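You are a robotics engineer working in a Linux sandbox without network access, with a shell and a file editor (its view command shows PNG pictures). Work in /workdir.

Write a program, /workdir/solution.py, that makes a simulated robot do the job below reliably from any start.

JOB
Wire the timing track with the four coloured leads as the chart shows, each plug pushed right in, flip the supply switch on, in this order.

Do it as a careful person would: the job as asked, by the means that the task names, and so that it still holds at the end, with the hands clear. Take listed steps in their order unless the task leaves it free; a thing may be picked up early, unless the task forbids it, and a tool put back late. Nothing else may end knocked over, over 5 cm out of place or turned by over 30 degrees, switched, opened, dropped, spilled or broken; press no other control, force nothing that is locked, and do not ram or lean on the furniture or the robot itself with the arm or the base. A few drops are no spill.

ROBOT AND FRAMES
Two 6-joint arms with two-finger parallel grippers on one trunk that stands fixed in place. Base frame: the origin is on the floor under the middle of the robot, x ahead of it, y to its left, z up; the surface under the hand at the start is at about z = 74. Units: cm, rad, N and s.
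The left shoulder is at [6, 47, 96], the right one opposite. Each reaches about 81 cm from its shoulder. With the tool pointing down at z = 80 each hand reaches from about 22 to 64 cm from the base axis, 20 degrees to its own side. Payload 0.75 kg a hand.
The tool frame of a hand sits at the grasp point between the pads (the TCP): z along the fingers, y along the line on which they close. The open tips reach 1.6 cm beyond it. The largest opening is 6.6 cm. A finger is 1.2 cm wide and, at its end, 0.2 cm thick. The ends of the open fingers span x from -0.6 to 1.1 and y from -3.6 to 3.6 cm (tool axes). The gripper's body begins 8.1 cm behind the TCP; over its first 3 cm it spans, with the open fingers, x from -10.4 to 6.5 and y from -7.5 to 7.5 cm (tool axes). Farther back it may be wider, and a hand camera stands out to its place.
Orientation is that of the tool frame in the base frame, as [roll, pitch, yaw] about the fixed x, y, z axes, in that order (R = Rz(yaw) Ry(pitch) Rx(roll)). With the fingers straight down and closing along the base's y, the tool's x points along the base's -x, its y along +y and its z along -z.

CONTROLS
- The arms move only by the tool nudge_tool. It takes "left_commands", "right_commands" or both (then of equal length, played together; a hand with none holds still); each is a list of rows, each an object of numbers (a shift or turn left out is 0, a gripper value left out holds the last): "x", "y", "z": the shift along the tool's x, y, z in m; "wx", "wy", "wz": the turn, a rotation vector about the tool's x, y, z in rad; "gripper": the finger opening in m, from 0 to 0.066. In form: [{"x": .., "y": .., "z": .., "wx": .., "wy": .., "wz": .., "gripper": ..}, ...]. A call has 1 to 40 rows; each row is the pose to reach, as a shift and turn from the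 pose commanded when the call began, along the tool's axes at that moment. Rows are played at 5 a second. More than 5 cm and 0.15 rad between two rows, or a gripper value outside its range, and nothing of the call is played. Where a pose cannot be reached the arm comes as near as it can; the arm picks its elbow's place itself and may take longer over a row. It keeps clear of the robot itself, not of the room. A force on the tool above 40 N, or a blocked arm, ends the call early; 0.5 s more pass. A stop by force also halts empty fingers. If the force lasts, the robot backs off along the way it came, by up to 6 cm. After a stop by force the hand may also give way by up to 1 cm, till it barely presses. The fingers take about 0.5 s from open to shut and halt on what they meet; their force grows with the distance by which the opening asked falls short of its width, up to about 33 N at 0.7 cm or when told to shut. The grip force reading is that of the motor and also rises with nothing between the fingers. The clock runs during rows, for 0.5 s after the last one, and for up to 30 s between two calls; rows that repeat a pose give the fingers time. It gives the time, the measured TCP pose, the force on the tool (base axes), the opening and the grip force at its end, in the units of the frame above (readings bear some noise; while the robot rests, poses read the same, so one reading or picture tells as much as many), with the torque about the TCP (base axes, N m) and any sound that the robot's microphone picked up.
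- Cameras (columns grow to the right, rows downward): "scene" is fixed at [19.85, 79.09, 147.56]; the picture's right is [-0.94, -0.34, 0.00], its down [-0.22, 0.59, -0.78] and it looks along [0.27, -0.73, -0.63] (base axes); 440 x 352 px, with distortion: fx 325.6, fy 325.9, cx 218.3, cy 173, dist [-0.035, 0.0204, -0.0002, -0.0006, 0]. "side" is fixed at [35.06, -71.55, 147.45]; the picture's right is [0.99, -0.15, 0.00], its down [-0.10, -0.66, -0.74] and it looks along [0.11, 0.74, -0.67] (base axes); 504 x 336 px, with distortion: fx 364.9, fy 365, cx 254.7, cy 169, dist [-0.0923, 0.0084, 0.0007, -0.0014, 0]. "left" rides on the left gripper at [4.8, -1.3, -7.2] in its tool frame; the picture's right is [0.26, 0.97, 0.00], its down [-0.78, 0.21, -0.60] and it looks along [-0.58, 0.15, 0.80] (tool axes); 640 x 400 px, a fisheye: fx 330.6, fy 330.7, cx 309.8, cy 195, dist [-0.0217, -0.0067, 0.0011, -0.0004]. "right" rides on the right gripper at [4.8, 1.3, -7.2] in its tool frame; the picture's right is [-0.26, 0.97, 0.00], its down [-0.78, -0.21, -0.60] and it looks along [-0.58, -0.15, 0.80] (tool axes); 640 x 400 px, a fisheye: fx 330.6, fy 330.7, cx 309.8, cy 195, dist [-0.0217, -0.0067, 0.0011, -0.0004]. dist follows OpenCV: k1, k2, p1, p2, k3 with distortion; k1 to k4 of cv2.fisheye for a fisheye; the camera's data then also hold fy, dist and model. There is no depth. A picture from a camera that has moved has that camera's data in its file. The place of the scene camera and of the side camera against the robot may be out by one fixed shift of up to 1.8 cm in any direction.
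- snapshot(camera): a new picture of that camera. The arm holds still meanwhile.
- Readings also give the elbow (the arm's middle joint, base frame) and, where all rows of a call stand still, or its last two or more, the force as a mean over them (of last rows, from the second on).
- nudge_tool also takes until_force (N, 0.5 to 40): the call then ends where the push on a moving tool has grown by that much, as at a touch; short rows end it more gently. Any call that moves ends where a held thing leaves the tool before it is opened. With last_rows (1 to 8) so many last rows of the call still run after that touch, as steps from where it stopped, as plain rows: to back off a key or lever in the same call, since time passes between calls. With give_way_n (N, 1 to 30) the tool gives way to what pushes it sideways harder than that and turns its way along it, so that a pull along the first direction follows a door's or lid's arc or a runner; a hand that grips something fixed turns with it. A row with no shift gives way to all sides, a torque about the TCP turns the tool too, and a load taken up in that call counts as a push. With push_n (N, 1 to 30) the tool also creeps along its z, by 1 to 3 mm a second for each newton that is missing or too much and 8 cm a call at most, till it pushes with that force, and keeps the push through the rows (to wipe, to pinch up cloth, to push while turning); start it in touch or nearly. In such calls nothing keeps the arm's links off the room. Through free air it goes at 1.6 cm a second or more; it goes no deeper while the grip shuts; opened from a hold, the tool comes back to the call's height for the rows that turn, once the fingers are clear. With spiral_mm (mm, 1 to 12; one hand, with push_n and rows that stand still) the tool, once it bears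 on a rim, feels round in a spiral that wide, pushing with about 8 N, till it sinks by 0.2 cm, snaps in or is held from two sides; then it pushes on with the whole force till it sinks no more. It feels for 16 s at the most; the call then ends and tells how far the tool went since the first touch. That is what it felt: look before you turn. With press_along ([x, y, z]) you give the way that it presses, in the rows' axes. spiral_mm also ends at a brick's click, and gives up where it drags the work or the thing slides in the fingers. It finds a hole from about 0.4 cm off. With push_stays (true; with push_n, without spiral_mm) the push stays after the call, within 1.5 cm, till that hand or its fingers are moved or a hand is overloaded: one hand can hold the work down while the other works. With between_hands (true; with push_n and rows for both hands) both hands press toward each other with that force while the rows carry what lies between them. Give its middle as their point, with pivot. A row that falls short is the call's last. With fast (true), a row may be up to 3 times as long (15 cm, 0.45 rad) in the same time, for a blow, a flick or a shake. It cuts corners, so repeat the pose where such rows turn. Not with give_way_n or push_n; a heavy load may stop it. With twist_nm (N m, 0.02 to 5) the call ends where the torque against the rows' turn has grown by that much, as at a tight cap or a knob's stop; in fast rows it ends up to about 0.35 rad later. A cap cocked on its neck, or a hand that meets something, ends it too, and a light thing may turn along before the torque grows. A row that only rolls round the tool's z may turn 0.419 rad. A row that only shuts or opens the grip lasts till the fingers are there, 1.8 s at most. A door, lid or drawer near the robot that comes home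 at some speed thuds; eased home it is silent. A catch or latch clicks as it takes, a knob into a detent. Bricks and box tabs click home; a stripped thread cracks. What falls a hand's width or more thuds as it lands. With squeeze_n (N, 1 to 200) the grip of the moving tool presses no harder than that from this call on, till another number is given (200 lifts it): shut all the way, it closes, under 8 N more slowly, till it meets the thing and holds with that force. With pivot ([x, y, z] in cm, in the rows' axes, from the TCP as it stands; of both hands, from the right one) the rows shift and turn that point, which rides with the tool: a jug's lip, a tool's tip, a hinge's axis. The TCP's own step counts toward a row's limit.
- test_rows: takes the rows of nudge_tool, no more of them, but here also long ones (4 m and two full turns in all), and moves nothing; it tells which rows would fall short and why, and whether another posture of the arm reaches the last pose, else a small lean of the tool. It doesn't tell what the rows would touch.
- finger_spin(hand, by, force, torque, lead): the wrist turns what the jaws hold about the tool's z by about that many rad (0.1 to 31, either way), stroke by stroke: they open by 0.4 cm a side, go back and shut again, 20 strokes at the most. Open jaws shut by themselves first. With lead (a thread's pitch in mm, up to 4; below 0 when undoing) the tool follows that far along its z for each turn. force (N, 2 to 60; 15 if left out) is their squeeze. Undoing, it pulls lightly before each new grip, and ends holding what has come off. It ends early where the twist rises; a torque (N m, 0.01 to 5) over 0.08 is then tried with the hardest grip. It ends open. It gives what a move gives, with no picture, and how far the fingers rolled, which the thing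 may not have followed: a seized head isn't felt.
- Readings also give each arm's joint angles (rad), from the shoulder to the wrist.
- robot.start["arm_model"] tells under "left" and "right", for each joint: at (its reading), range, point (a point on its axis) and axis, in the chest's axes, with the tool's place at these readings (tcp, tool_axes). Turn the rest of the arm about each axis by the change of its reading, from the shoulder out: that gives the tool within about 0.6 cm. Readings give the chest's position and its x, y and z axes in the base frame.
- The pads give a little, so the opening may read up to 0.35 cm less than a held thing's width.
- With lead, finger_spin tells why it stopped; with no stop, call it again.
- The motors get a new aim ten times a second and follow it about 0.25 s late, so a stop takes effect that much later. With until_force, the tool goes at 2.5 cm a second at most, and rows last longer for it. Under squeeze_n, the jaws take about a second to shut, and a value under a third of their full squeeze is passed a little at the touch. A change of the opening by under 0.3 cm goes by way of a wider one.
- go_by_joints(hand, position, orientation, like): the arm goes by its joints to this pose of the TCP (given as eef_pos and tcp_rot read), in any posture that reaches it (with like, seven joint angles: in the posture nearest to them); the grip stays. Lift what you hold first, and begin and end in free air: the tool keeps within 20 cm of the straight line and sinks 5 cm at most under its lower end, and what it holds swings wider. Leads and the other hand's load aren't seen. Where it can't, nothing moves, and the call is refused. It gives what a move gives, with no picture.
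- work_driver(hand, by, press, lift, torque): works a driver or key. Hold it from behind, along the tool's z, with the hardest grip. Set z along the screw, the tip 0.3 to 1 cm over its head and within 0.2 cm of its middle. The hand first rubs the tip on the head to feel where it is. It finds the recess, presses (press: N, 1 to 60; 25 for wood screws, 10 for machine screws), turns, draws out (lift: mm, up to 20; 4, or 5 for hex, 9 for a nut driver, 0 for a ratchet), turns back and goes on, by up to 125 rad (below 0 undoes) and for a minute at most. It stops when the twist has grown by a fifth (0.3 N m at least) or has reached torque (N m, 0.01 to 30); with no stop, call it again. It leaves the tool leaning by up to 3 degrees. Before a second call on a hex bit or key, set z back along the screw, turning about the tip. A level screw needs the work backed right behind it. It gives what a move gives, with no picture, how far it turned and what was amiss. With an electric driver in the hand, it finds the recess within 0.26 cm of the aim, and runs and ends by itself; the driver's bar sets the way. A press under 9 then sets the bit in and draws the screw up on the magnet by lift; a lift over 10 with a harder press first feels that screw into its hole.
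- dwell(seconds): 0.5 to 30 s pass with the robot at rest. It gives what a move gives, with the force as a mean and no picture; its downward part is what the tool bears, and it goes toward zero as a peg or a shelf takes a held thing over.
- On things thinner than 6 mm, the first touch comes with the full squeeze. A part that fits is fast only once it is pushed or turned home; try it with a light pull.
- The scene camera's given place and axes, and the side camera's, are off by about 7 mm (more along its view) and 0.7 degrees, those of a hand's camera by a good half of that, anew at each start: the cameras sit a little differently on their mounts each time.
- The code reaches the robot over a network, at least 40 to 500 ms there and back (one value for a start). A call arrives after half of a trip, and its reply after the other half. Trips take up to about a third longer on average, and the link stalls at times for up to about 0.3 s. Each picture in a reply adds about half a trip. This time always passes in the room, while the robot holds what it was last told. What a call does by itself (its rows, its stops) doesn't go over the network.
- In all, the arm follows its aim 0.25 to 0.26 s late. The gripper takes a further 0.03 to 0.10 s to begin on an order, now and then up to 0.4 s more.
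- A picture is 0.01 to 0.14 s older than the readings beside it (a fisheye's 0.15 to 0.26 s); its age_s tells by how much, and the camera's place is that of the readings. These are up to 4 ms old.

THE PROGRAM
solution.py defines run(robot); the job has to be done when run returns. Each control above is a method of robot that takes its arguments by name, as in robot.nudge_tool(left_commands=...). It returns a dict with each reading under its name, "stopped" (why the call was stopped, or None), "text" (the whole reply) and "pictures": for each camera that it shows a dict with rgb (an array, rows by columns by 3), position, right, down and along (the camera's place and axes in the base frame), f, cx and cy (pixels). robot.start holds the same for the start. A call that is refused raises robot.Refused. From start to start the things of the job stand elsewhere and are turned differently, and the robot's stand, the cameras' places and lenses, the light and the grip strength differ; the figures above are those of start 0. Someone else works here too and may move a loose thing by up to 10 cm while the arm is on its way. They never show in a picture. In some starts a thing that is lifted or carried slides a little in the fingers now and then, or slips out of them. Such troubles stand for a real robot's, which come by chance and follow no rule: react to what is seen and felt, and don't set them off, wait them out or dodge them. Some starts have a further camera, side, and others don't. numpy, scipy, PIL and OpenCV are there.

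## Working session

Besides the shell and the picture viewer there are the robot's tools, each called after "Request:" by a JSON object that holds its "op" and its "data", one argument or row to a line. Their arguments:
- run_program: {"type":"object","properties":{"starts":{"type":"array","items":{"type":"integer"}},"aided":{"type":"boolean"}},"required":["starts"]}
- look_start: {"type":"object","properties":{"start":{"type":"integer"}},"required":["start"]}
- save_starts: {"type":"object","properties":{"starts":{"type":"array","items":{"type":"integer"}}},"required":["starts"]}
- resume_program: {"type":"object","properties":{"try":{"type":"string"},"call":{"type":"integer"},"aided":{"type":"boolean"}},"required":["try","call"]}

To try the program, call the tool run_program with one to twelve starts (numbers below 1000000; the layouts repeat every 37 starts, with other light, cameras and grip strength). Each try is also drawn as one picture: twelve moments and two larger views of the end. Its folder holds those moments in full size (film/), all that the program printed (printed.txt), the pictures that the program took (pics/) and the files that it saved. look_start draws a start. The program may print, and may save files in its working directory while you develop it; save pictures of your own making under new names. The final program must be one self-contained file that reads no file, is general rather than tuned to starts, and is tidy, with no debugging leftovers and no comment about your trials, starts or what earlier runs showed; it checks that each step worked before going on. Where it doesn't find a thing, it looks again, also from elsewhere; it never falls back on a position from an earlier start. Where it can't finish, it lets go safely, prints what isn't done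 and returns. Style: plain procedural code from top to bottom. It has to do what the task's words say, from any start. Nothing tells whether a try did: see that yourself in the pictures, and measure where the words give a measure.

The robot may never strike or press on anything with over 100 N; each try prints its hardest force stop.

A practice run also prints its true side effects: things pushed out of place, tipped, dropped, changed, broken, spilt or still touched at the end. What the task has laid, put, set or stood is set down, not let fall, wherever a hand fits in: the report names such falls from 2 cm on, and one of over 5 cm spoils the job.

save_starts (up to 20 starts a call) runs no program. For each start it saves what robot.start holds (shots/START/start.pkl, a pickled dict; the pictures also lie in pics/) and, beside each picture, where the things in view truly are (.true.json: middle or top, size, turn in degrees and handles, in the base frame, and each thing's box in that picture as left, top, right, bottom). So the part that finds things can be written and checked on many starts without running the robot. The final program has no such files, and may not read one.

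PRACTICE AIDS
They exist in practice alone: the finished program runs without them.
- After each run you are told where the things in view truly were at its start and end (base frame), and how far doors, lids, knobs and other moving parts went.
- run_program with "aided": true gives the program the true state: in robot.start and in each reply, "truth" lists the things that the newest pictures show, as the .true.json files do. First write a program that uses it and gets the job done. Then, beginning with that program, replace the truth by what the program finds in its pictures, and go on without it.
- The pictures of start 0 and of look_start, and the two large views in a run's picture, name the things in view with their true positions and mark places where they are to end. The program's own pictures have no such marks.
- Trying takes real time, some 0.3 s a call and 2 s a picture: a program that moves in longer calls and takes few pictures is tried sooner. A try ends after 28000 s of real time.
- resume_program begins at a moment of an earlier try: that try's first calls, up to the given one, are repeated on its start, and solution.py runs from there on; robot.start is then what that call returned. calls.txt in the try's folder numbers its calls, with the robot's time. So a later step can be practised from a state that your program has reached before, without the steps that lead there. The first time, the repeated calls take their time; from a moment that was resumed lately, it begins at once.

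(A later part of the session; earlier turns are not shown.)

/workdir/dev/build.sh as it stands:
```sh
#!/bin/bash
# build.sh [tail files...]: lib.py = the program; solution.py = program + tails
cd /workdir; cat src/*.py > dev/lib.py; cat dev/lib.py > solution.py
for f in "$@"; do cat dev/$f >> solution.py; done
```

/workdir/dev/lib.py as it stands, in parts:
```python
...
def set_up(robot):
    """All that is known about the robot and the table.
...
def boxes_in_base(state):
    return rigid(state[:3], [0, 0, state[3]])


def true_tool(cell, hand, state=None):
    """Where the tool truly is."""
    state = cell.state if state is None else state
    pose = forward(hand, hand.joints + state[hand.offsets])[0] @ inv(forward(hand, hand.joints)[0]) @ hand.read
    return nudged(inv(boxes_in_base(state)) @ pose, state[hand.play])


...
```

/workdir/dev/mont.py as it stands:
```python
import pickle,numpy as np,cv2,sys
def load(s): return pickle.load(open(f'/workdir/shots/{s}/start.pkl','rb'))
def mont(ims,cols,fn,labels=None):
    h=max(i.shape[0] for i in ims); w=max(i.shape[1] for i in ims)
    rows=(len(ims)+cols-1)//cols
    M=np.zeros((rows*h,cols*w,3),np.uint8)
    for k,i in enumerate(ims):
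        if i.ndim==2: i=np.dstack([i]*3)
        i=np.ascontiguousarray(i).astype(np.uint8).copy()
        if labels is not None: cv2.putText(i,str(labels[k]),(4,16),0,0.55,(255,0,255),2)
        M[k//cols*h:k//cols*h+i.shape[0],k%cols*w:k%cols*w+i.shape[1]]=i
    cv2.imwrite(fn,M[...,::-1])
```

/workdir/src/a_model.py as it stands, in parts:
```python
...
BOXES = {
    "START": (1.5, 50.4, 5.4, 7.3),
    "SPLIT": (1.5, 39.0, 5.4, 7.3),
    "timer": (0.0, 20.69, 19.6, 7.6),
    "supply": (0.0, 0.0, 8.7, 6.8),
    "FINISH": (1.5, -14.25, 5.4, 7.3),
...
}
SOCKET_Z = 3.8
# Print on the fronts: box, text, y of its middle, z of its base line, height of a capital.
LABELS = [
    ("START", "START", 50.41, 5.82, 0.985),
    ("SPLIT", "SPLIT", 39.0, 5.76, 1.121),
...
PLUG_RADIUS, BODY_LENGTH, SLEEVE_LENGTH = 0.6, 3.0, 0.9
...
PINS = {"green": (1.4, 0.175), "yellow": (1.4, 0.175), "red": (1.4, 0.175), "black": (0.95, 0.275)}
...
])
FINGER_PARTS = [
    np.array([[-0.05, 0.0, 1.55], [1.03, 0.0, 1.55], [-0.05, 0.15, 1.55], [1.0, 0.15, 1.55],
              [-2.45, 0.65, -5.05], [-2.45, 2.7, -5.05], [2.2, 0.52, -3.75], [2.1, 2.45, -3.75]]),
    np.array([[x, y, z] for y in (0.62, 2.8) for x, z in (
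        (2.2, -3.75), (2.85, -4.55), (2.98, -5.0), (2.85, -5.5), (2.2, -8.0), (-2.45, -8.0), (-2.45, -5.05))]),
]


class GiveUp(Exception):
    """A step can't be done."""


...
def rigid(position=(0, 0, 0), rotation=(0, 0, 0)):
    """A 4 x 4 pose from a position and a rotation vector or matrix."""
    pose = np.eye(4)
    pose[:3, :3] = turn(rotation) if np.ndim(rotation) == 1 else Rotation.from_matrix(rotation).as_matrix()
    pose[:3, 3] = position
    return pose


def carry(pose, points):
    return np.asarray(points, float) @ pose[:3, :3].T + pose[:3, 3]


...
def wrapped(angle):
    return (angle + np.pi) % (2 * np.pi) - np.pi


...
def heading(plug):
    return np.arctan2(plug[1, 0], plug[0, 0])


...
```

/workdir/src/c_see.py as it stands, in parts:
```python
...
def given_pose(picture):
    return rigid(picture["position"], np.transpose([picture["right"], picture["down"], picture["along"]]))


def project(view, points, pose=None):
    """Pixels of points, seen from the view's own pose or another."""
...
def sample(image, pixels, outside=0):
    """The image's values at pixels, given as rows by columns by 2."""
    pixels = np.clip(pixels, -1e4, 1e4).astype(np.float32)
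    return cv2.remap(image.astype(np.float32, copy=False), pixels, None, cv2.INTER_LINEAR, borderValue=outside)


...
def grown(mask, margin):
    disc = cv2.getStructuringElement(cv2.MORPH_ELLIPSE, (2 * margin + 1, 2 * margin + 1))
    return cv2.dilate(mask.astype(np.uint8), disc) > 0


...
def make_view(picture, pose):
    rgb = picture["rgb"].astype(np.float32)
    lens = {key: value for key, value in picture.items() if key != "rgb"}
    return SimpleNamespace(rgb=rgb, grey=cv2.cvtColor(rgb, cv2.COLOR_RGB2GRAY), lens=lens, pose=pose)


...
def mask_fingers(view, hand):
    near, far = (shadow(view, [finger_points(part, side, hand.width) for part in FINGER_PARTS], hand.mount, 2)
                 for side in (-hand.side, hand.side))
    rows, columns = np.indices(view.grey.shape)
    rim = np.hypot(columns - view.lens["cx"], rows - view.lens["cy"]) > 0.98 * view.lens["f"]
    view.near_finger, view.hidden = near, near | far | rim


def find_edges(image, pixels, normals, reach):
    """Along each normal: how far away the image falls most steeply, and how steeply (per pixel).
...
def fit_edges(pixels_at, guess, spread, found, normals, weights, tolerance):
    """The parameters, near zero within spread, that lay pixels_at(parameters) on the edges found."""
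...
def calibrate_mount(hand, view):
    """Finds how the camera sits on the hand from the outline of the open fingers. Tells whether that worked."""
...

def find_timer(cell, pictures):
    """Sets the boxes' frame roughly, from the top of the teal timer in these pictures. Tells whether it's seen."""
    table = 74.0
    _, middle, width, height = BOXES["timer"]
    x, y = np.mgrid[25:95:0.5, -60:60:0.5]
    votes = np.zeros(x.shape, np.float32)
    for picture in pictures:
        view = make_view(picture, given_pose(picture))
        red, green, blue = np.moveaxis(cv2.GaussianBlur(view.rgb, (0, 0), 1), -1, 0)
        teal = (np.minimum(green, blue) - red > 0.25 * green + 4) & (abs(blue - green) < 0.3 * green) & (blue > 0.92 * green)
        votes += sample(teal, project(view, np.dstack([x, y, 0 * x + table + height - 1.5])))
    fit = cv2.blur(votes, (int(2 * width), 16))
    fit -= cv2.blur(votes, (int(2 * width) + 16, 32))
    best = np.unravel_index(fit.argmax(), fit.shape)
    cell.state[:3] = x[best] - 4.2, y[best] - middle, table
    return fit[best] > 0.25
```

View /workdir/view/a.png

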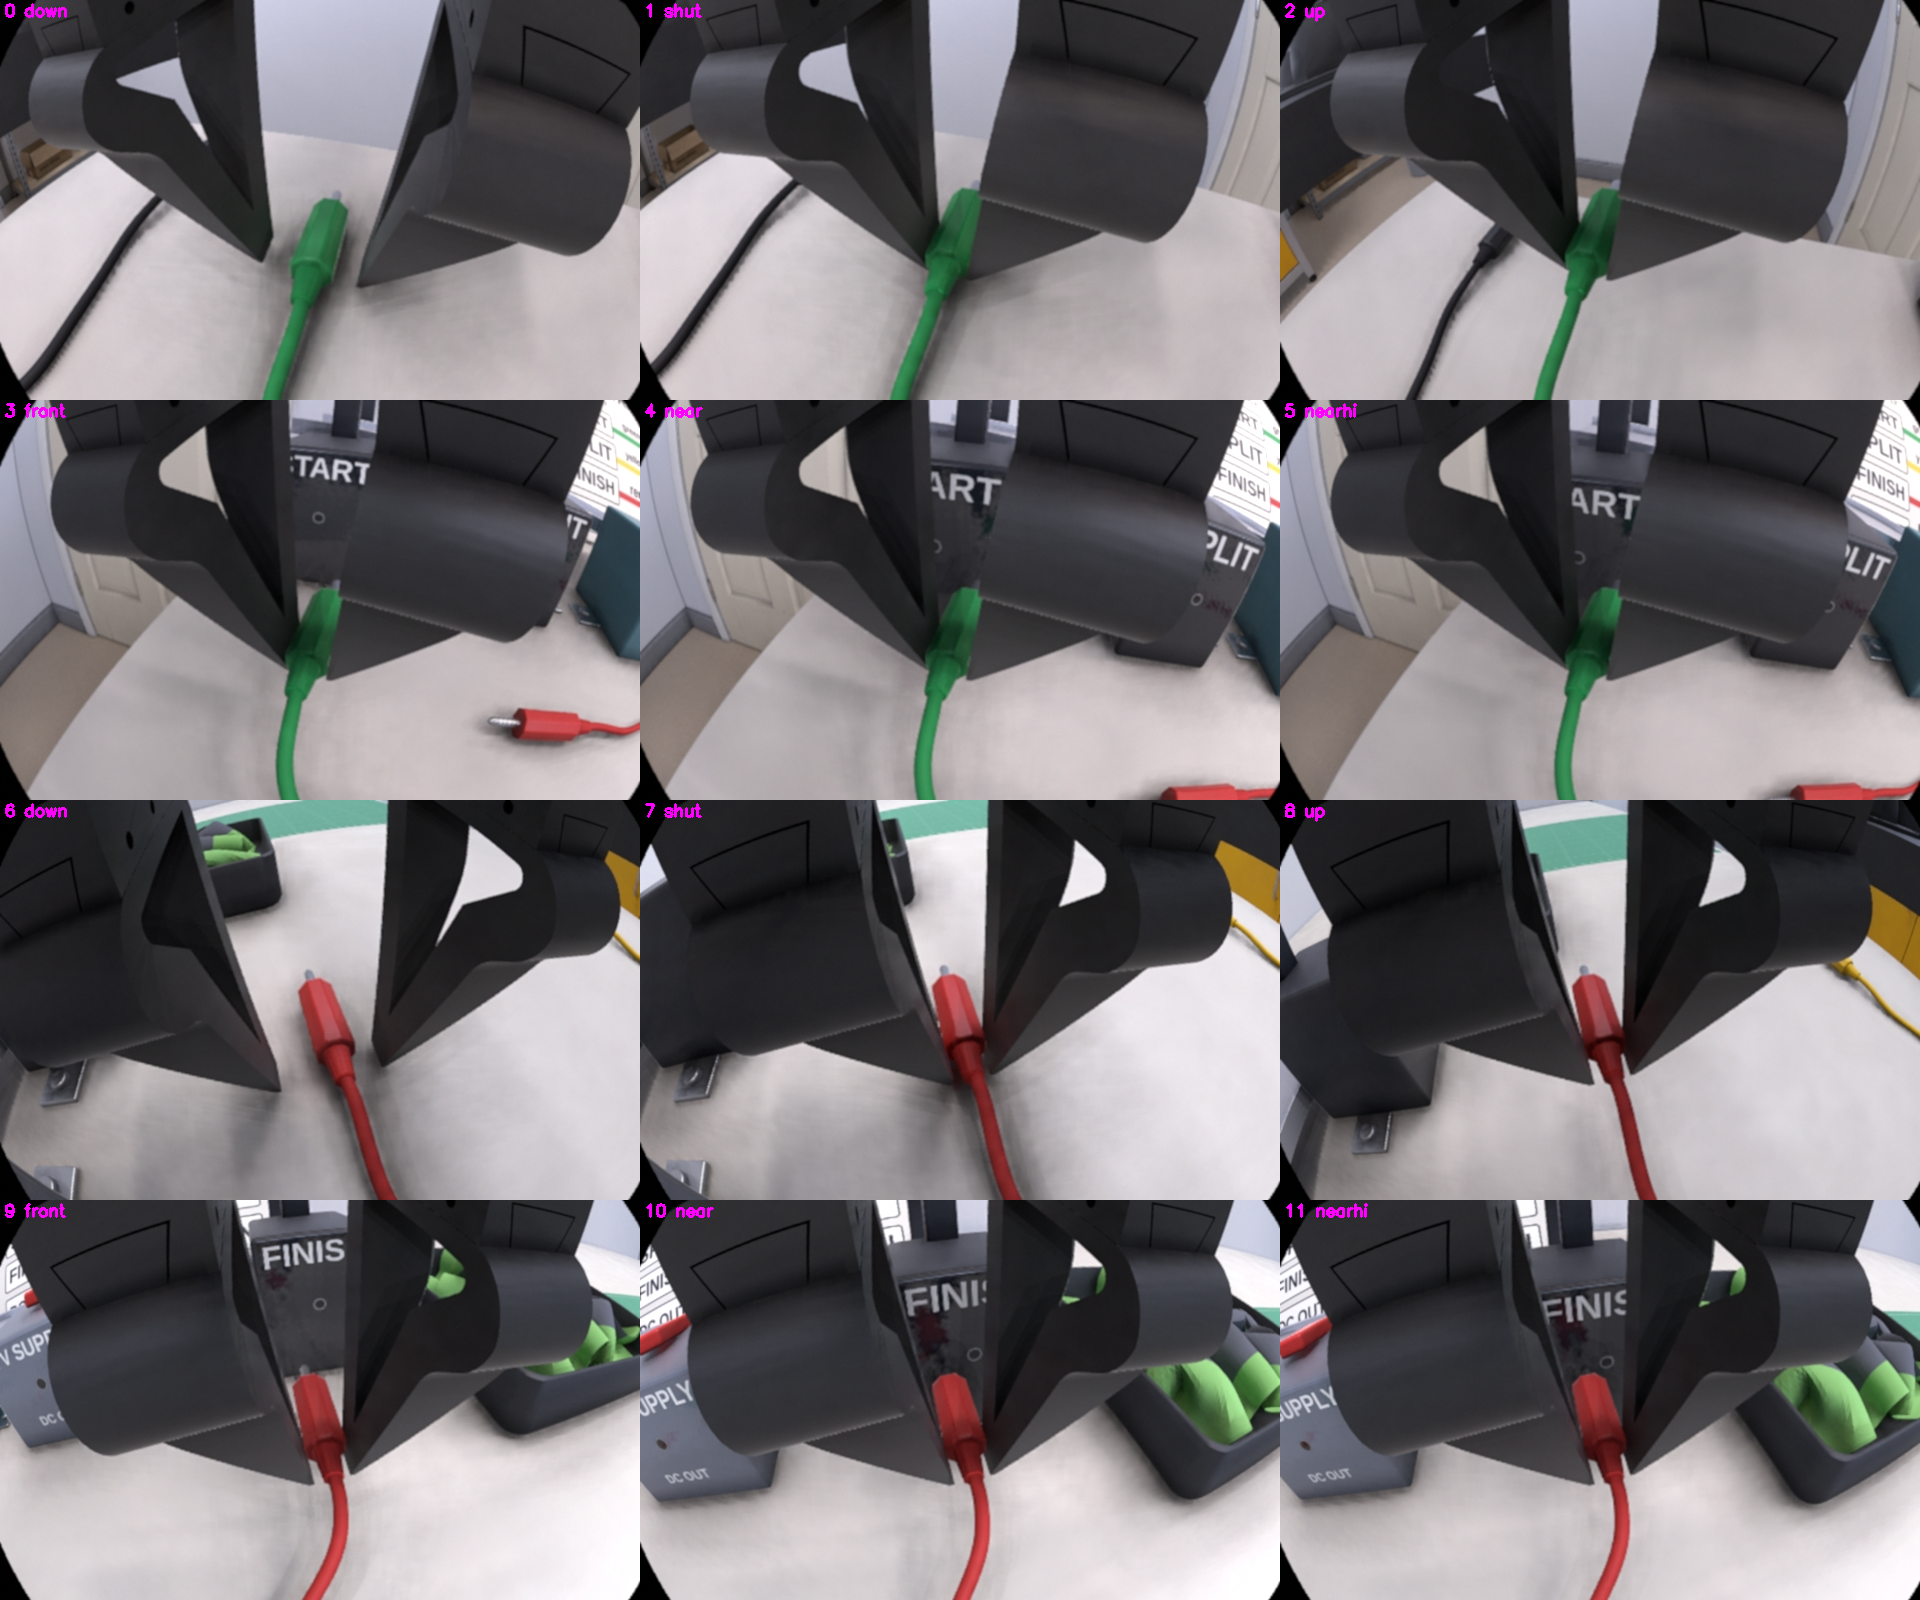

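```bash
cd /workdir; python3 - <<'E'
import re
s=open('src/a_model.py').read()
a=s.index('FINGER_PARTS = ['); b=s.index('class GiveUp')
s=s[:a]+'''FINGER_PARTS = [
    np.array([[-0.05, 0.0, 1.55], [1.03, 0.0, 1.55], [-0.05, 0.15, 1.55], [1.0, 0.15, 1.55], [-2.45, 0.65, -5.05],
              [-2.45, 2.54, -5.05], [1.9, 0.57, -3.69], [1.85, 1.9, -3.0], [1.9, 2.54, -3.69]]),
    np.array([[x, y, z] for x, z in ((1.9, -3.69), (2.72, -4.6), (2.89, -5.02), (2.61, -5.58), (1.23, -8.0),
                                     (-2.45, -8.0), (-2.45, -5.05)) for y in (0.108 * (1.55 - z), 2.54)]),
]


'''+s[b:]
open('src/a_model.py','w').write(s)
E
cd dev; python3 - <<'E'
from mont import *
ims=[];lab=[]
for s in (1,5,9,14,20,27,31,35):
    st=load(s); ims.append(st['pictures']['side']['rgb']); lab.append(s)
mont(ims,4,'../view/a.png',lab)
ims=[];lab=[]
for s in (1,14,31):
    st=load(s)
    for c in ('left','right'): ims.append(st['pictures'][c]['rgb'][::-1,::-1]); lab.append(s)
mont(ims[0::2]+ims[1::2],3,'../view/b.png',lab[0::2]*2)
E
```

```text
(no output)
```

View /workdir/view/a.png

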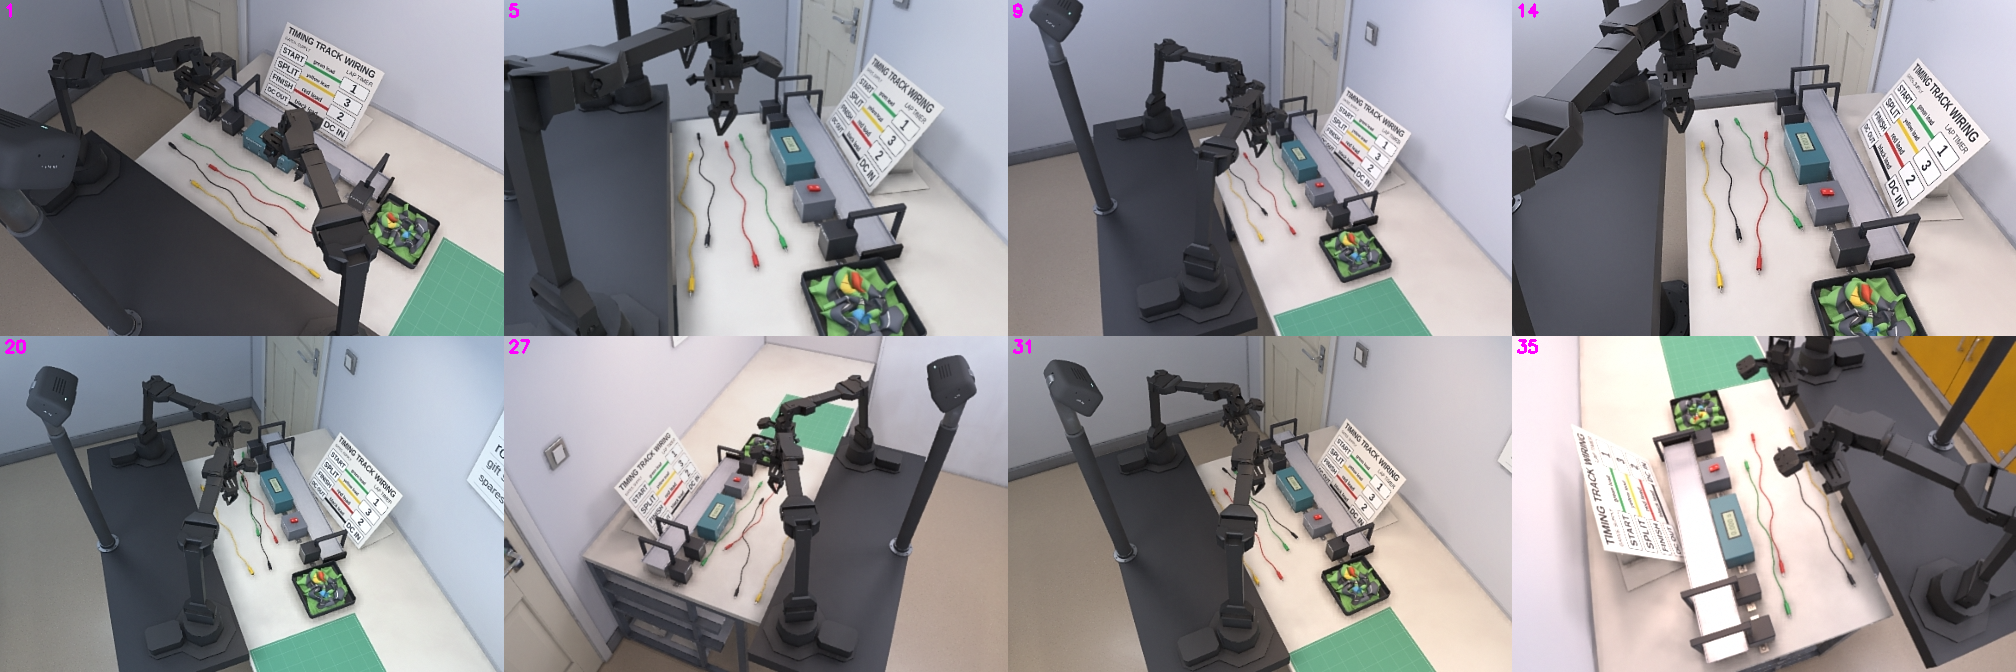

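View /workdir/view/b.png

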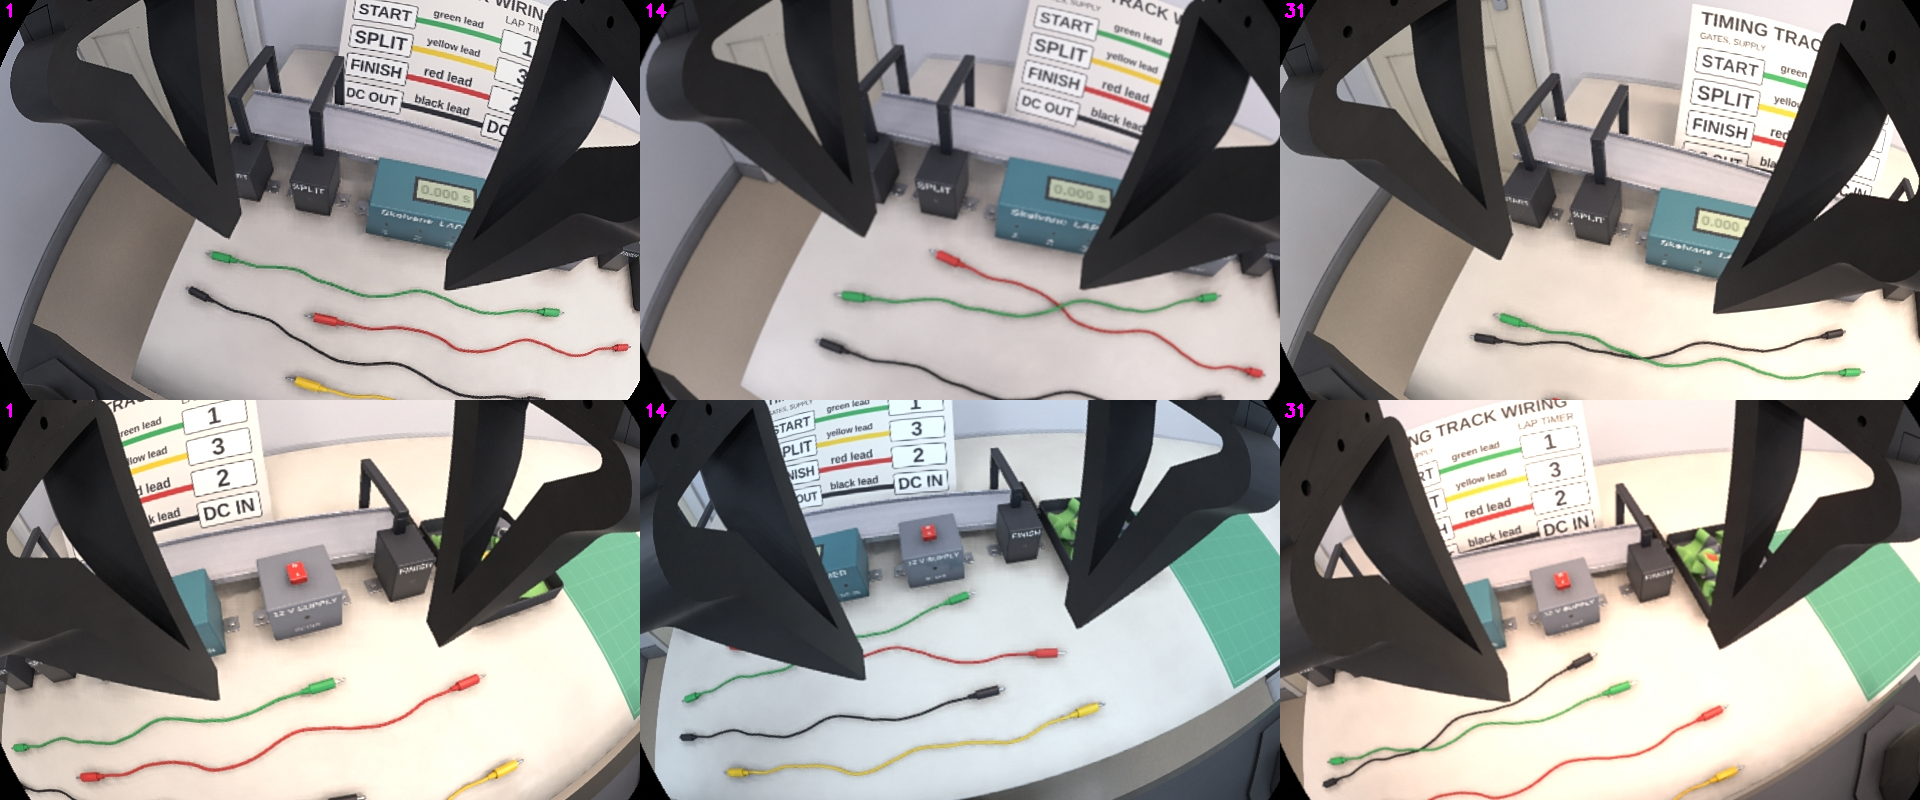

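```bash
cd /workdir; cat > src/d_plugs.py <<'E'
# ---------------------------------------------------------------- finding the plugs

TINTS = {"green": (-0.25, 1.0, -0.75), "yellow": (0.1, 0.9, -1.0), "red": (1.0, -0.9, -0.1)}
PLUG_MIDDLE = np.array([-BODY_LENGTH / 2, 0.0, 0.0])
ON_TABLE = np.array([0.4, 0.4, 0.06, 0.15, 0.04, 0.12])  # how far a plug's pose may be out, in its own axes


def sort_colours(view):
    """Balances the view's colours by the white table, and marks the pixels of each lead's colour."""
    x, y = np.mgrid[TABLE_X[0]:TABLE_X[1]:0.5, TABLE_Y[0]:TABLE_Y[1]:0.5]
    pixels = project(view, np.dstack([x, y, 0 * x]))
    table = sample(view.rgb, pixels)[sample(view.hidden, pixels, 1) < 0.01]
    if len(table) < 100:
        table = view.rgb[~view.hidden]
    bright = table.sum(1)
    view.balanced = view.rgb / np.median(table[bright >= np.median(bright)], axis=0)
    red, green, blue = np.moveaxis(cv2.GaussianBlur(view.balanced, (0, 0), 0.7), -1, 0)
    top = np.maximum(np.maximum(red, green), blue)
    tints = np.array([green - np.maximum(red, blue), np.minimum(red, green) - blue, red - np.maximum(green, blue)])
    tinted = tints.max(0) > 0.16 * top + 0.03
    view.colours = {name: tinted & (tints.argmax(0) == index) for index, name in enumerate(TINTS)}
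    view.colours["black"] = ~tinted & (top < 0.5)


def ring(x, radius, count):
    angles = (np.arange(count) + 0.5) * 2 * np.pi / count
    return np.c_[np.full(count, x), np.c_[np.cos(angles), np.sin(angles)] * radius / np.cos(np.pi / count)]


def plug_solids(colour):
    """The corners of a plug's body, its sleeve, the first bit of its lead, and its pin."""
    back, end = -BODY_LENGTH, -BODY_LENGTH - SLEEVE_LENGTH
    length, radius = PINS[colour]
    return [np.r_[ring(0, PLUG_RADIUS, 8), ring(back, PLUG_RADIUS, 8)], np.r_[ring(back, 0.38, 16), ring(end, 0.28, 16)],
            np.r_[ring(end, 0.22, 8), ring(end - 1.2, 0.3, 8)], np.r_[ring(0, radius, 8), ring(length, radius, 8)]]


def plug_outline(view, colour, pose):
    """Points of the plug (own axes) on the outline of its body and sleeve, and the outline's normals there."""
    solids = plug_solids(colour)
    pixels = [project(view, carry(pose, corners)).astype(np.float32) for corners in solids]
    hulls = [cv2.convexHull(corners, returnPoints=False)[:, 0] for corners in pixels]
    points, normals = [], []
    for part in (0, 1):
        for start, end in zip(hulls[part], np.roll(hulls[part], -1)):
            along = pixels[part][end] - pixels[part][start]
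            count = int(min(norm(along) / 2.5, 30))
            points += list(np.linspace(solids[part][start], solids[part][end], 2 * count + 1)[1::2])
            normals += [[along[1], -along[0], part]] * count
    points, normals = np.reshape(points, (-1, 3)), np.reshape(normals, (-1, 3))
    free = [all(cv2.pointPolygonTest(pixels[other][hulls[other]], tuple(pixel), True) < -1.5
                for other in range(4) if other != part)
            for pixel, part in zip(project(view, carry(pose, points)), normals[:, 2])]
    return points[free], normals[free, :2] / norm(normals[free, :2], axis=1)[:, None]


def fit_plug(view, colour, pose, spread, search=True):
    """Lays a plug's outline on the picture, from a pose that is right within spread.

    Gives the pose, and the share of the outline in view that lies on an edge.
    """
    def pose_at(step):
        return pose @ rigid(PLUG_MIDDLE + step[:3], step[3:]) @ rigid(-PLUG_MIDDLE)

    if colour == "black":
        image, hidden, faint = -np.sqrt(np.minimum(view.balanced.mean(2), 0.9)), view.hidden, 0.012
    else:
        image, hidden, faint = view.balanced @ np.float32(TINTS[colour]), view.near_finger, 0.02
    hidden, step = grown(hidden, 1).astype(np.float32), np.zeros(6)
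    points, normals = plug_outline(view, colour, pose)
    if search and len(points):
        draws = np.random.default_rng(0).normal(size=(2000, 6)) * np.linspace(0, 1.8, 2000)[:, None] ** 0.5
        turns = Rotation.from_rotvec(draws[:, 3:] * spread[3:] * [0, 1, 1]).as_matrix()
        places = (points - PLUG_MIDDLE) @ turns.transpose(0, 2, 1) + (PLUG_MIDDLE + draws[:, :3] * spread[:3])[:, None]
        pixels = project(view, carry(pose, places))
        soft = cv2.GaussianBlur(image, (0, 0), 2)
        contrast = (sample(soft, pixels - 3 * normals) - sample(soft, pixels + 3 * normals)) / faint
        scores = (np.tanh(contrast / 8) * (1 - sample(hidden, pixels, 1))).mean(1) - 0.004 * (draws ** 2).sum(1)
        step = draws[scores.argmax()] * spread * [1, 1, 1, 0, 1, 1]
    for reach in (6, 4, 2, 2):
        points, normals = plug_outline(view, colour, pose_at(step))
        pixels = project(view, carry(pose_at(step), points))
        seen = sample(hidden, pixels[None], 1)[0] < 0.01 if len(points) else []
        if sum(seen) < max(8, 0.2 * len(points)):
            return pose, 0.0
        points, pixels, normals = points[seen], pixels[seen], normals[seen]
        away, steepness = find_edges(image, pixels, normals, reach)
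        step, misses = fit_edges(lambda guess: project(view, carry(pose_at(guess), points)), step, spread,
                                 pixels + away[:, None] * normals, normals, 0.4 * (steepness > faint), reach / 4)
    return pose_at(step), np.mean((steepness > faint) & (abs(misses) < 1.0))


def spot_plugs(view, colour):
    """The plugs of this colour that lie on the table in this view, the clearest first."""
    mask = view.colours[colour].astype(np.float32)
    mask[view.hidden] = 0.5
    x, y = np.mgrid[TABLE_X[0]:TABLE_X[1] + 2:0.2, TABLE_Y[0]:TABLE_Y[1]:0.2]
    places = np.dstack([x, y, 0 * x + PLUG_RADIUS])
    rays = places - view.pose[:3, 3]
    plan = (sample(mask, project(view, places)) > 0.6) & (norm(rays[..., :2], axis=2) < -1.6 * rays[..., 2])
    depth = 0.2 * cv2.distanceTransform(plan.astype(np.uint8), cv2.DIST_L2, 5)
    places = places[(depth > 0.45) & (cv2.dilate(depth, np.ones((9, 9))) < 1.5)]
    places = places[::len(places) // 500 + 1]
    if not len(places):
        return []
    yaws = np.arange(48) * np.pi / 24
    turns = Rotation.from_euler("z", yaws[:, None]).as_matrix()

    def share(along, across):
        points = np.array([[a, b, 0] for a in along for b in across]) @ turns.transpose(0, 2, 1)
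        return sample(mask, project(view, (places[:, None, None] + points).reshape(-1, len(points[0]), 3)), 0.5).mean(1)

    body, tail = share((-1.3, -0.7, 0, 0.7, 1.3), (-0.45, 0, 0.45)), share((1.9, 2.4, 2.8, 3.2) * -np.ones(4), (-0.1, 0.1))
    around = share((-1.2, 0, 1.2), (-1.1, 1.1)) + share((-3.0, -2.4, 2.1), (-0.6, 0.6)) + share((2.8, 3.3), (-0.1, 0.1))
    scores = (2 * body + tail - 0.6 * around).reshape(len(places), -1) / 3
    plugs = []
    while scores.max() > 0.62 and len(plugs) < 3:
        place, yaw = np.unravel_index(scores.argmax(), scores.shape)
        pose, match = fit_plug(view, colour, rigid(places[place], turns[yaw]) @ rigid(-PLUG_MIDDLE), ON_TABLE, False)
        if match > 0.5:
            plugs.append(SimpleNamespace(colour=colour, pose=pose, score=scores[place, yaw], match=match))
        scores[norm(places - places[place], axis=1) < 2.0] = 0
    return sorted(plugs, key=lambda plug: -plug.score - plug.match)


E
python3 - <<'E'
s=open('/workdir/src/a_model.py').read()
s=s.replace("SOCKET_Z = 3.8\n","SOCKET_Z = 3.8\nTABLE_X, TABLE_Y = (-32.0, -0.5), (-42.0, 60.0)  # the free table before the boxes\n")
open('/workdir/src/a_model.py','w').write(s)
s=open('/workdir/src/c_see.py').read()
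a=s.index('def find_timer')
s=s[:a]+'''def find_timer(cell, pictures):
    """Sets the boxes' frame roughly, from the teal timer in these pictures. Tells whether it's seen."""
    _, middle, width, height = BOXES["timer"]
    x, y = np.mgrid[25:95:0.5, -60:60:0.5]
    votes = np.zeros(x.shape, np.float32)
    for picture in pictures:
        view = make_view(picture, given_pose(picture))
        red, green, blue = np.moveaxis(cv2.GaussianBlur(view.rgb, (0, 0), 1), -1, 0)
        teal = (np.minimum(green, blue) - red > 0.25 * green + 4) & (blue > 0.92 * green) & (blue < 1.35 * green)
        for z in TABLE_HEIGHT + height * np.array([0.1, 0.5, 0.9]):
            votes += sample(teal, project(view, np.dstack([x, y, 0 * x + z]))) / 3
    fit = cv2.blur(votes, (int(2 * width), 17)) - cv2.blur(votes, (int(2 * width) + 20, 37))
    best = np.unravel_index(fit.argmax(), fit.shape)
    cell.state[:3] = x[best] - BOX_DEPTH / 2, y[best] - middle, TABLE_HEIGHT
    return fit[best] > 0.25


'''
open('/workdir/src/c_see.py','w').write(s)
s=open('/workdir/src/a_model.py').read()
s=s.replace("SOCKET_Z = 3.8\n","SOCKET_Z = 3.8\nBOX_DEPTH = 8.5\nTABLE_HEIGHT = 74.0  # in the base frame\n")
open('/workdir/src/a_model.py','w').write(s)
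E
dev/build.sh; cd dev; cat > t2.py <<'E'
from lib import *; from mont import *; import json,time
np.set_printoptions(precision=2,suppress=True,linewidth=200)
o=[];R=[];t0=time.time();miss=0
for s in range(37):
    st=load(s); cell=set_up(SimpleNamespace(start=st))
    T=[t for c in st['pictures'] for t in json.load(open(f'../shots/{s}/pics/000_{c}.true.json'))['things']]
    sw=[t for t in T if 'switch' in t['name']][0]['centre']; row=[]
    for cams in (['scene'],['scene','side'],['scene','left','right'],['scene','side','left','right']):
        ok=find_timer(cell,[st['pictures'][c] for c in cams]); row+=[*(cell.state[:2]-[sw[0]-4.5,sw[1]]),ok]
    o.append(row)
    cell.state[:2]=sw[0]-4.5,sw[1]
    for h in cell.hands:
        v=make_view(st['pictures'][h.name],None); calibrate_mount(h,v); v.pose=true_tool(cell,h)@h.mount; mask_fingers(v,h); sort_colours(v)
        for c in PINS:
            for p in spot_plugs(v,c):
                q=carry(boxes_in_base(cell.state)@p.pose,[-1.25,0,0])
                tt=min([t for t in T if t['name']==c+' plug'],key=lambda t:norm(q-t['centre']))
                left=tt['centre'][1]>0
                dy=np.degrees(wrapped(heading(p.pose)-np.radians(tt['yaw']+(90 if left else -90))))
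                R.append([s,norm(q-tt['centre']),dy,p.score,p.match])
                if R[-1][1]>7 or abs(dy)>15: print(s,h.name,c,q,np.array(R[-1]))
o=np.array(o);print(o.mean(0),o.min(0),o.max(0),sep='\n')
R=np.array(R);print(len(R),np.percentile(R,[0,5,50,95,100],axis=0),time.time()-t0)
E
python3 t2.py
```

```text
0 left red [50.57 27.24 74.6 ] [   0.      1.8  -165.28    0.8     0.64]
0 left black [25.19  3.56 74.6 ] [ 0.   17.88  3.05  0.66  0.82]
0 right red [45.65 24.97 74.6 ] [  0.     3.69 172.98   0.77   0.62]
0 right black [ 48.76 -33.77  74.6 ] [  0.    26.4  -97.45   0.81   0.71]
1 left black [ 50.2  -34.97  74.6 ] [  1.    31.98 -97.33   0.67   0.62]
1 left black [18.22 40.35 74.6 ] [   1.     16.28 -174.19    0.64    0.6 ]
1 right green [ 48.91 -51.71  74.6 ] [   1.     39.36 -168.33    0.69    0.75]
1 right black [ 47.28 -54.84  74.6 ] [ 1.   47.39  0.11  0.83  0.88]
1 right black [50.6  24.66 74.6 ] [ 1.   21.37  8.58  0.82  0.56]
1 right black [50.76 -2.7  74.6 ] [  1.    23.54 -86.39   0.73   0.6 ]
2 left black [20.97 44.45 74.6 ] [ 2.    7.94 -3.38  0.66  0.54]
2 right green [ 49.66 -38.6   74.6 ] [ 2.   21.58 94.68  0.69  0.92]
2 right green [ 46.95 -38.65  74.6 ] [  2.    21.12 -88.35   0.71   0.75]
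2 right black [ 44.92 -50.05  74.6 ] [ 2.   43.56 -3.99  0.88  1.  ]
2 right black [ 47.13 -34.39  74.6 ] [  2.    30.93 -98.78   0.79   0.75]
2 right black [50.07 13.65 74.6 ] [  2.    31.78 176.65   0.84   0.62]
3 left green [ 48.41 -22.2   74.6 ] [   3.      3.43 -168.76    0.77    0.75]
3 left red [43.24 19.15 74.6 ] [ 3.    3.2  46.46  1.    0.81]
3 right green [ 50.75 -35.31  74.6 ] [   3.     16.74 -100.62    0.73    0.64]
3 right red [42.68 25.05 74.6 ] [ 3.    2.76 48.22  0.97  0.88]
3 right red [42.37 22.59 74.6 ] [   3.      0.48 -145.21    0.74    0.62]
3 right black [ 46.29 -49.65  74.6 ] [ 3.   34.93  2.84  0.79  0.78]
3 right black [ 46.76 -33.52  74.6 ] [  3.    23.69 -83.99   0.84   0.67]
4 left black [55.8  -3.44 74.6 ] [   4.     23.48 -142.44    0.88    0.88]
4 right black [ 50.17 -31.29  74.6 ] [  4.    25.32 -82.74   0.81   0.58]
5 left green [ 45.35 -36.58  74.6 ] [  5.    13.41 -92.77   0.73   0.55]
5 left black [ 42.44 -34.57  74.6 ] [   5.     23.2  -173.26    0.78    0.62]
5 left black [18.11 26.56 74.6 ] [  5.    10.3  177.46   0.63   0.64]
5 right yellow [ 24.22 -31.6   74.6 ] [  5.     3.15 173.13   0.8    0.61]
5 right red [ 38.88 -27.6   74.6 ] [  5.     3.02 172.49   0.76   0.55]
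6 right green [ 46.08 -60.38  74.6 ] [ 6.   21.69  7.25  0.71  0.62]
6 right black [ 42.39 -58.05  74.6 ] [ 6.   38.77 -6.45  0.85  1.  ]
6 right black [ 42.58 -54.26  74.6 ] [  6.    35.08 -21.62   0.78   0.6 ]
7 left black [ 50.79 -11.53  74.6 ] [  7.    25.96 -59.93   0.71   0.53]
7 right green [ 43.93 -17.32  74.6 ] [   7.      1.78 -178.62    0.97    0.8 ]
7 right green [ 47.39 -43.25  74.6 ] [ 7.   24.41  6.13  0.75  0.55]
7 right red [44.49 23.56 74.6 ] [   7.      0.86 -169.38    0.79    0.7 ]
7 right black [ 44.78 -48.05  74.6 ] [ 7.   27.58 -5.03  0.87  0.9 ]
7 right black [50.65 19.8  74.6 ] [  7.    28.47 146.21   0.78   0.78]
8 left green [ 50.35 -44.3   74.6 ] [  8.    25.88 -97.2    0.71   0.56]
8 left red [ 48.84 -32.58  74.6 ] [  8.     3.49 170.72   0.79   0.6 ]
8 left black [19.26 24.37 74.6 ] [   8.      8.31 -177.28    0.64    1.  ]
8 right yellow [ 24.38 -26.62  74.6 ] [  8.     2.91 171.19   0.77   0.71]
10 left black [ 49.32 -30.19  74.59] [ 10.    21.71 -95.87   0.74   0.54]
10 right green [49.76 33.95 74.6 ] [  10.      5.19 -169.9     0.65    0.62]
10 right black [ 55.09 -10.78  74.6 ] [ 10.    14.   167.42   0.87   0.55]
10 right black [ 54.69 -13.85  74.6 ] [ 10.    14.1  -13.39   0.63   0.75]
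11 left yellow [24.64 12.42 74.6 ] [  11.      3.5  -165.98    0.69    0.55]
11 right black [ 41.75 -58.65  74.6 ] [11.   30.91 -9.68  0.85  0.8 ]
11 right black [ 41.95 -54.85  74.6 ] [ 11.    27.58 -25.06   0.82   0.58]
11 right black [ 42.37 -43.71  74.6 ] [ 11.    18.73 159.35   0.85   0.53]
12 left yellow [32.13 18.92 74.6 ] [ 12.     1.18 177.06   0.99   0.89]
12 left red [ 46.86 -28.58  74.6 ] [ 12.     2.15 169.57   0.79   0.62]
12 left black [54.94 14.81 74.6 ] [12.   25.47 -0.06  0.81  0.71]
12 left black [54.38  5.7  74.61] [12.   31.   12.59  0.7   0.64]
12 right yellow [31.18 19.82 74.6 ] [ 12.     1.06 179.84   1.     0.92]
12 right red [40.39 19.15 74.6 ] [ 12.     2.06 170.31   0.78   0.58]
12 right black [55.92 -9.14 74.6 ] [  12.     31.4  -170.71    0.86    0.64]
13 left black [54.38 34.77 74.6 ] [13.   15.7  93.38  0.72  0.58]
13 right green [ 45.14 -42.24  74.6 ] [ 13.    30.2  -10.51   0.83   0.67]
13 right red [37.33 20.95 74.6 ] [  13.      4.53 -172.08    0.84    0.7 ]
13 right black [ 43.43 -42.86  74.6 ] [13.   33.31 -3.68  0.83  0.75]
14 left black [ 54.26 -10.05  74.6 ] [14.   18.51 -1.12  0.69  0.62]
14 right yellow [ 30.17 -23.79  74.6 ] [  14.      0.17 -171.78    0.77    0.53]
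14 right red [ 40.9  -21.28  74.6 ] [ 14.     1.62 168.31   0.8    0.56]
15 left black [ 50.32 -14.35  74.6 ] [  15.     20.5  -137.28    0.87    0.75]
15 right red [ 44.46 -33.02  74.6 ] [ 15.     2.42 169.15   0.79   0.68]
15 right black [ 46.55 -58.85  74.6 ] [15.   45.78  0.86  0.83  1.  ]
15 right black [ 46.62 -56.86  74.6 ] [15.   43.96 -5.04  0.81  0.8 ]
15 right black [ 46.93 -54.91  74.61] [ 15.    42.29 -12.3    0.83   0.58]
16 right green [ 43.97 -32.38  74.6 ] [ 16.    21.56 -77.69   0.75   0.83]
16 right green [ 50.88 -35.55  74.6 ] [ 16.    26.17 -57.91   0.62   0.57]
16 right black [ 42.16 -30.88  74.6 ] [ 16.    26.18 -68.55   0.83   0.64]
17 left black [ 52.55 -33.09  74.61] [ 17.    22.52 -91.39   0.64   0.56]
17 right red [43.59 -6.27 74.6 ] [  17.      5.27 -166.58    0.69    0.59]
17 right black [ 48.55 -31.6   74.6 ] [ 17.    18.56 -97.09   0.85   0.64]
18 left red [ 37.55 -27.79  74.6 ] [  18.      3.37 -169.26    0.77    0.62]
18 left black [ 33.03 -12.54  74.6 ] [  18.      3.29 -176.79    0.78    0.58]
18 right red [45.64 20.97 74.6 ] [  18.      3.52 -169.41    0.77    0.6 ]
19 left red [ 46.1  -20.19  74.6 ] [  19.      2.79 -170.5     0.78    0.6 ]
19 right black [55.71 -6.39 74.6 ] [ 19.    20.09 179.97   0.84   0.69]
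20 right green [ 45.32 -52.64  74.6 ] [20.   43.66 15.75  0.73  0.75]
20 right red [45.94 30.8  74.61] [  20.      4.44 -173.4     0.75    0.62]
20 right black [ 50.55 -17.82  74.6 ] [20.   15.04 12.61  0.87  0.56]
20 right black [ 50.79 -11.56  74.6 ] [ 20.    19.46 179.2    0.84   0.56]
21 left red [ 50.83 -22.75  74.6 ] [ 21.     0.42 172.62   0.81   0.6 ]
21 left black [54.47 11.75 74.6 ] [21.   25.79  0.67  0.8   0.65]
21 right green [ 56.02 -22.72  74.6 ] [  21.      2.27 -164.28    0.69    0.67]
21 right yellow [28.12 17.84 74.6 ] [21.    1.46 15.21  1.    0.58]
21 right yellow [ 36.83 -28.55  74.6 ] [ 21.     2.42 174.99   0.76   0.57]
21 right black [ 56.32 -15.03  74.6 ] [21.   30.42 12.49  0.83  0.71]
22 left red [ 33.58 -18.57  74.6 ] [ 22.     2.96 176.83   0.72   0.64]
22 left black [47.16 22.3  74.59] [  22.     16.92 -161.63    0.7     0.71]
22 left black [47.98 -0.46 74.6 ] [  22.     22.09 -166.14    0.66    0.56]
22 right green [ 47.98 -53.3   74.6 ] [  22.     26.77 -153.79    0.65    0.75]
22 right black [ 46.52 -55.05  74.6 ] [22.   32.86 11.53  0.84  1.  ]
23 left black [50.8   9.55 74.6 ] [ 23.    25.72 -57.51   0.78   0.57]
23 right black [ 43.39 -56.05  74.6 ] [ 23.    30.99 -21.2    0.85   0.9 ]
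23 right black [ 43.36 -57.55  74.6 ] [  23.     32.24 -178.03    0.81    0.6 ]
23 right black [ 44.71 -48.96  74.6 ] [23.   26.28  5.93  0.81  0.58]
24 left green [55.8  29.82 74.6 ] [ 24.     1.76 164.99   0.79   0.67]
24 left black [37.64 37.38 74.6 ] [ 24.     1.5  165.62   0.79   0.64]
24 right yellow [34.   16.98 74.6 ] [ 24.     4.52 167.88   0.76   0.58]
25 left red [48.52 20.48 74.6 ] [  25.      2.14 -165.31    0.77    0.56]
25 left black [55.45  2.94 74.6 ] [  25.     28.6  -170.72    0.75    0.64]
25 right yellow [ 34.07 -29.87  74.6 ] [ 25.     1.1  168.29   0.79   0.71]
25 right red [ 52.03 -30.39  74.6 ] [  25.      1.12 -165.27    0.8     0.71]
25 right black [ 55.71 -13.02  74.61] [  25.     29.45 -176.59    0.87    0.6 ]
26 left red [ 52.34 -19.95  74.6 ] [  26.      3.85 -166.04    0.76    0.62]
26 right yellow [32.56 29.2  74.6 ] [ 26.     6.5  164.48   0.71   0.62]
26 right red [ 49.17 -20.75  74.6 ] [ 26.     1.32 165.13   0.73   0.56]
26 right black [ 55.52 -15.05  74.6 ] [26.   16.55 -0.68  0.87  0.57]
26 right black [55.45  2.84 74.59] [26.   26.91  0.59  0.7   0.62]
27 left green [ 48.89 -41.75  74.61] [ 27.    21.07 -63.92   0.79   0.58]
27 left green [46.67 27.18 74.6 ] [ 27.     3.92 168.72   0.77   0.58]
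27 left green [ 43.36 -36.8   74.61] [ 27.    16.1  -84.42   0.7    0.55]
27 left yellow [21.99 34.78 74.6 ] [ 27.     2.44 169.6    0.69   0.6 ]
27 left black [ 41.79 -33.32  74.61] [ 27.    22.43 -79.39   0.76   0.58]
27 right red [ 38.74 -29.42  74.6 ] [  27.      2.16 -167.08    0.79    0.59]
27 right black [ 44.14 -51.05  74.6 ] [27.   40.25 -2.63  0.85  0.9 ]
28 left green [44.37 28.16 74.6 ] [  28.      2.41 -167.78    0.71    0.56]
28 right red [37.   18.73 74.6 ] [  28.      2.75 -174.84    0.71    0.62]
28 right black [ 41.46 -36.34  74.6 ] [ 28.    26.14 171.66   0.86   0.64]
28 right black [ 40.18 -50.65  74.6 ] [ 28.    40.46 -16.87   0.85   0.6 ]
29 right red [42.75 33.43 74.6 ] [  29.      0.64 -169.35    0.78    0.62]
29 right black [49.86 -7.98 74.6 ] [  29.     24.34 -178.54    0.93    0.61]
31 right red [ 30.42 -26.15  74.6 ] [ 31.     1.78 176.2    0.75   0.62]
31 right black [ 48.35 -34.58  74.6 ] [  31.     22.09 -118.56    0.78    0.62]
32 right red [33.86 17.17 74.6 ] [ 32.     1.79 169.55   0.77   0.67]
33 left green [ 49.57 -37.21  74.6 ] [ 33.    17.6  -71.72   0.72   0.55]
33 left black [ 49.83 -32.65  74.6 ] [  33.     28.36 -106.41    0.64    0.56]
33 right green [50.93 24.36 74.6 ] [ 33.     3.23 169.65   0.84   0.75]
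33 right black [ 44.43 -49.26  74.6 ] [ 33.    40.32 -10.75   0.86   1.  ]
33 right black [ 44.31 -51.24  74.6 ] [33.   42.17 -9.03  0.81  0.62]
34 left red [ 40.89 -27.76  74.6 ] [  34.      3.31 -170.64    0.81    0.62]
34 left black [ 47.92 -18.03  74.6 ] [  34.     20.57 -165.77    0.82    0.6 ]
34 left black [50.71 14.44 74.6 ] [ 34.    33.6  -16.28   0.82   0.53]
34 right red [42.33 22.01 74.6 ] [  34.      2.38 -168.57    0.79    0.6 ]
34 right black [ 41.49 -47.06  74.6 ] [34.   34.43 -7.21  0.84  1.  ]
34 right black [ 43.54 -51.46  74.59] [ 34.    39.28 -91.55   0.84   0.58]
34 right black [ 46.77 -51.1   74.6 ] [ 34.    40.39 -42.09   0.78   0.58]
35 left black [27.66 31.66 74.6 ] [  35.      2.08 -169.39    0.74    0.65]
36 left black [39.02 14.59 74.6 ] [ 36.     3.58 177.65   0.94   1.  ]
36 left black [ 48.98 -13.87  74.6 ] [36.   21.3  48.31  0.82  0.75]
36 right black [ 35.57 -31.27  74.6 ] [  36.      0.71 -179.4     0.99    1.  ]
36 right black [39.95 17.2  74.6 ] [  36.      0.88 -179.47    0.99    1.  ]
36 right black [ 44.68 -51.26  74.6 ] [  36.     22.48 -176.8     0.82    1.  ]
[ 1.89 -2.47  0.54  1.83  1.19  0.95  2.34  0.93  0.97  1.99  0.86  1.  ]
[ -3.35 -63.69   0.     0.15  -4.69   0.    -0.35  -1.69   0.     0.15  -1.69   1.  ]
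[ 4.65 12.31  1.    4.15  8.81  1.    4.65  3.81  1.    4.15  3.31  1.  ]
479 [[   0.      0.17 -179.47    0.62    0.52]
 [   1.      0.67 -169.27    0.7     0.56]
 [  18.      2.51   -0.31    0.95    0.9 ]
 [  34.     31.04  168.35    1.      1.  ]
 [  36.     47.39  179.97    1.      1.  ]] 36.482229232788086
```

```bash
cd /workdir/dev; python3 - <<'E'
from mont import *; import json
for s,c in((36,'black'),(12,'yellow'),(7,'green'),(3,'red')):
    print(s,[(t['centre'],t['yaw']) for t in json.load(open(f'../shots/{s}/pics/000_right.true.json'))['things'] if t['name']==c+' plug'])
mont([load(s)['pictures']['right']['rgb'][::-1,::-1] for s in (36,12,3)],3,'../view/a.png')
E
```

```text
36 [([40.6, 17.8, 74.6], 151.0), ([35.8, -30.6, 74.6], 173.0)]
12 [([32.2, 20.1, 74.6], -172.0), ([30.5, -30.0, 74.6], -8.0)]
7 [([34.3, 30.4, 74.6], 10.0), ([43.8, -19.1, 74.6], -166.0)]
3 [([42.7, 22.3, 74.8], -48.0), ([38.7, -28.0, 74.6], -3.0)]
```

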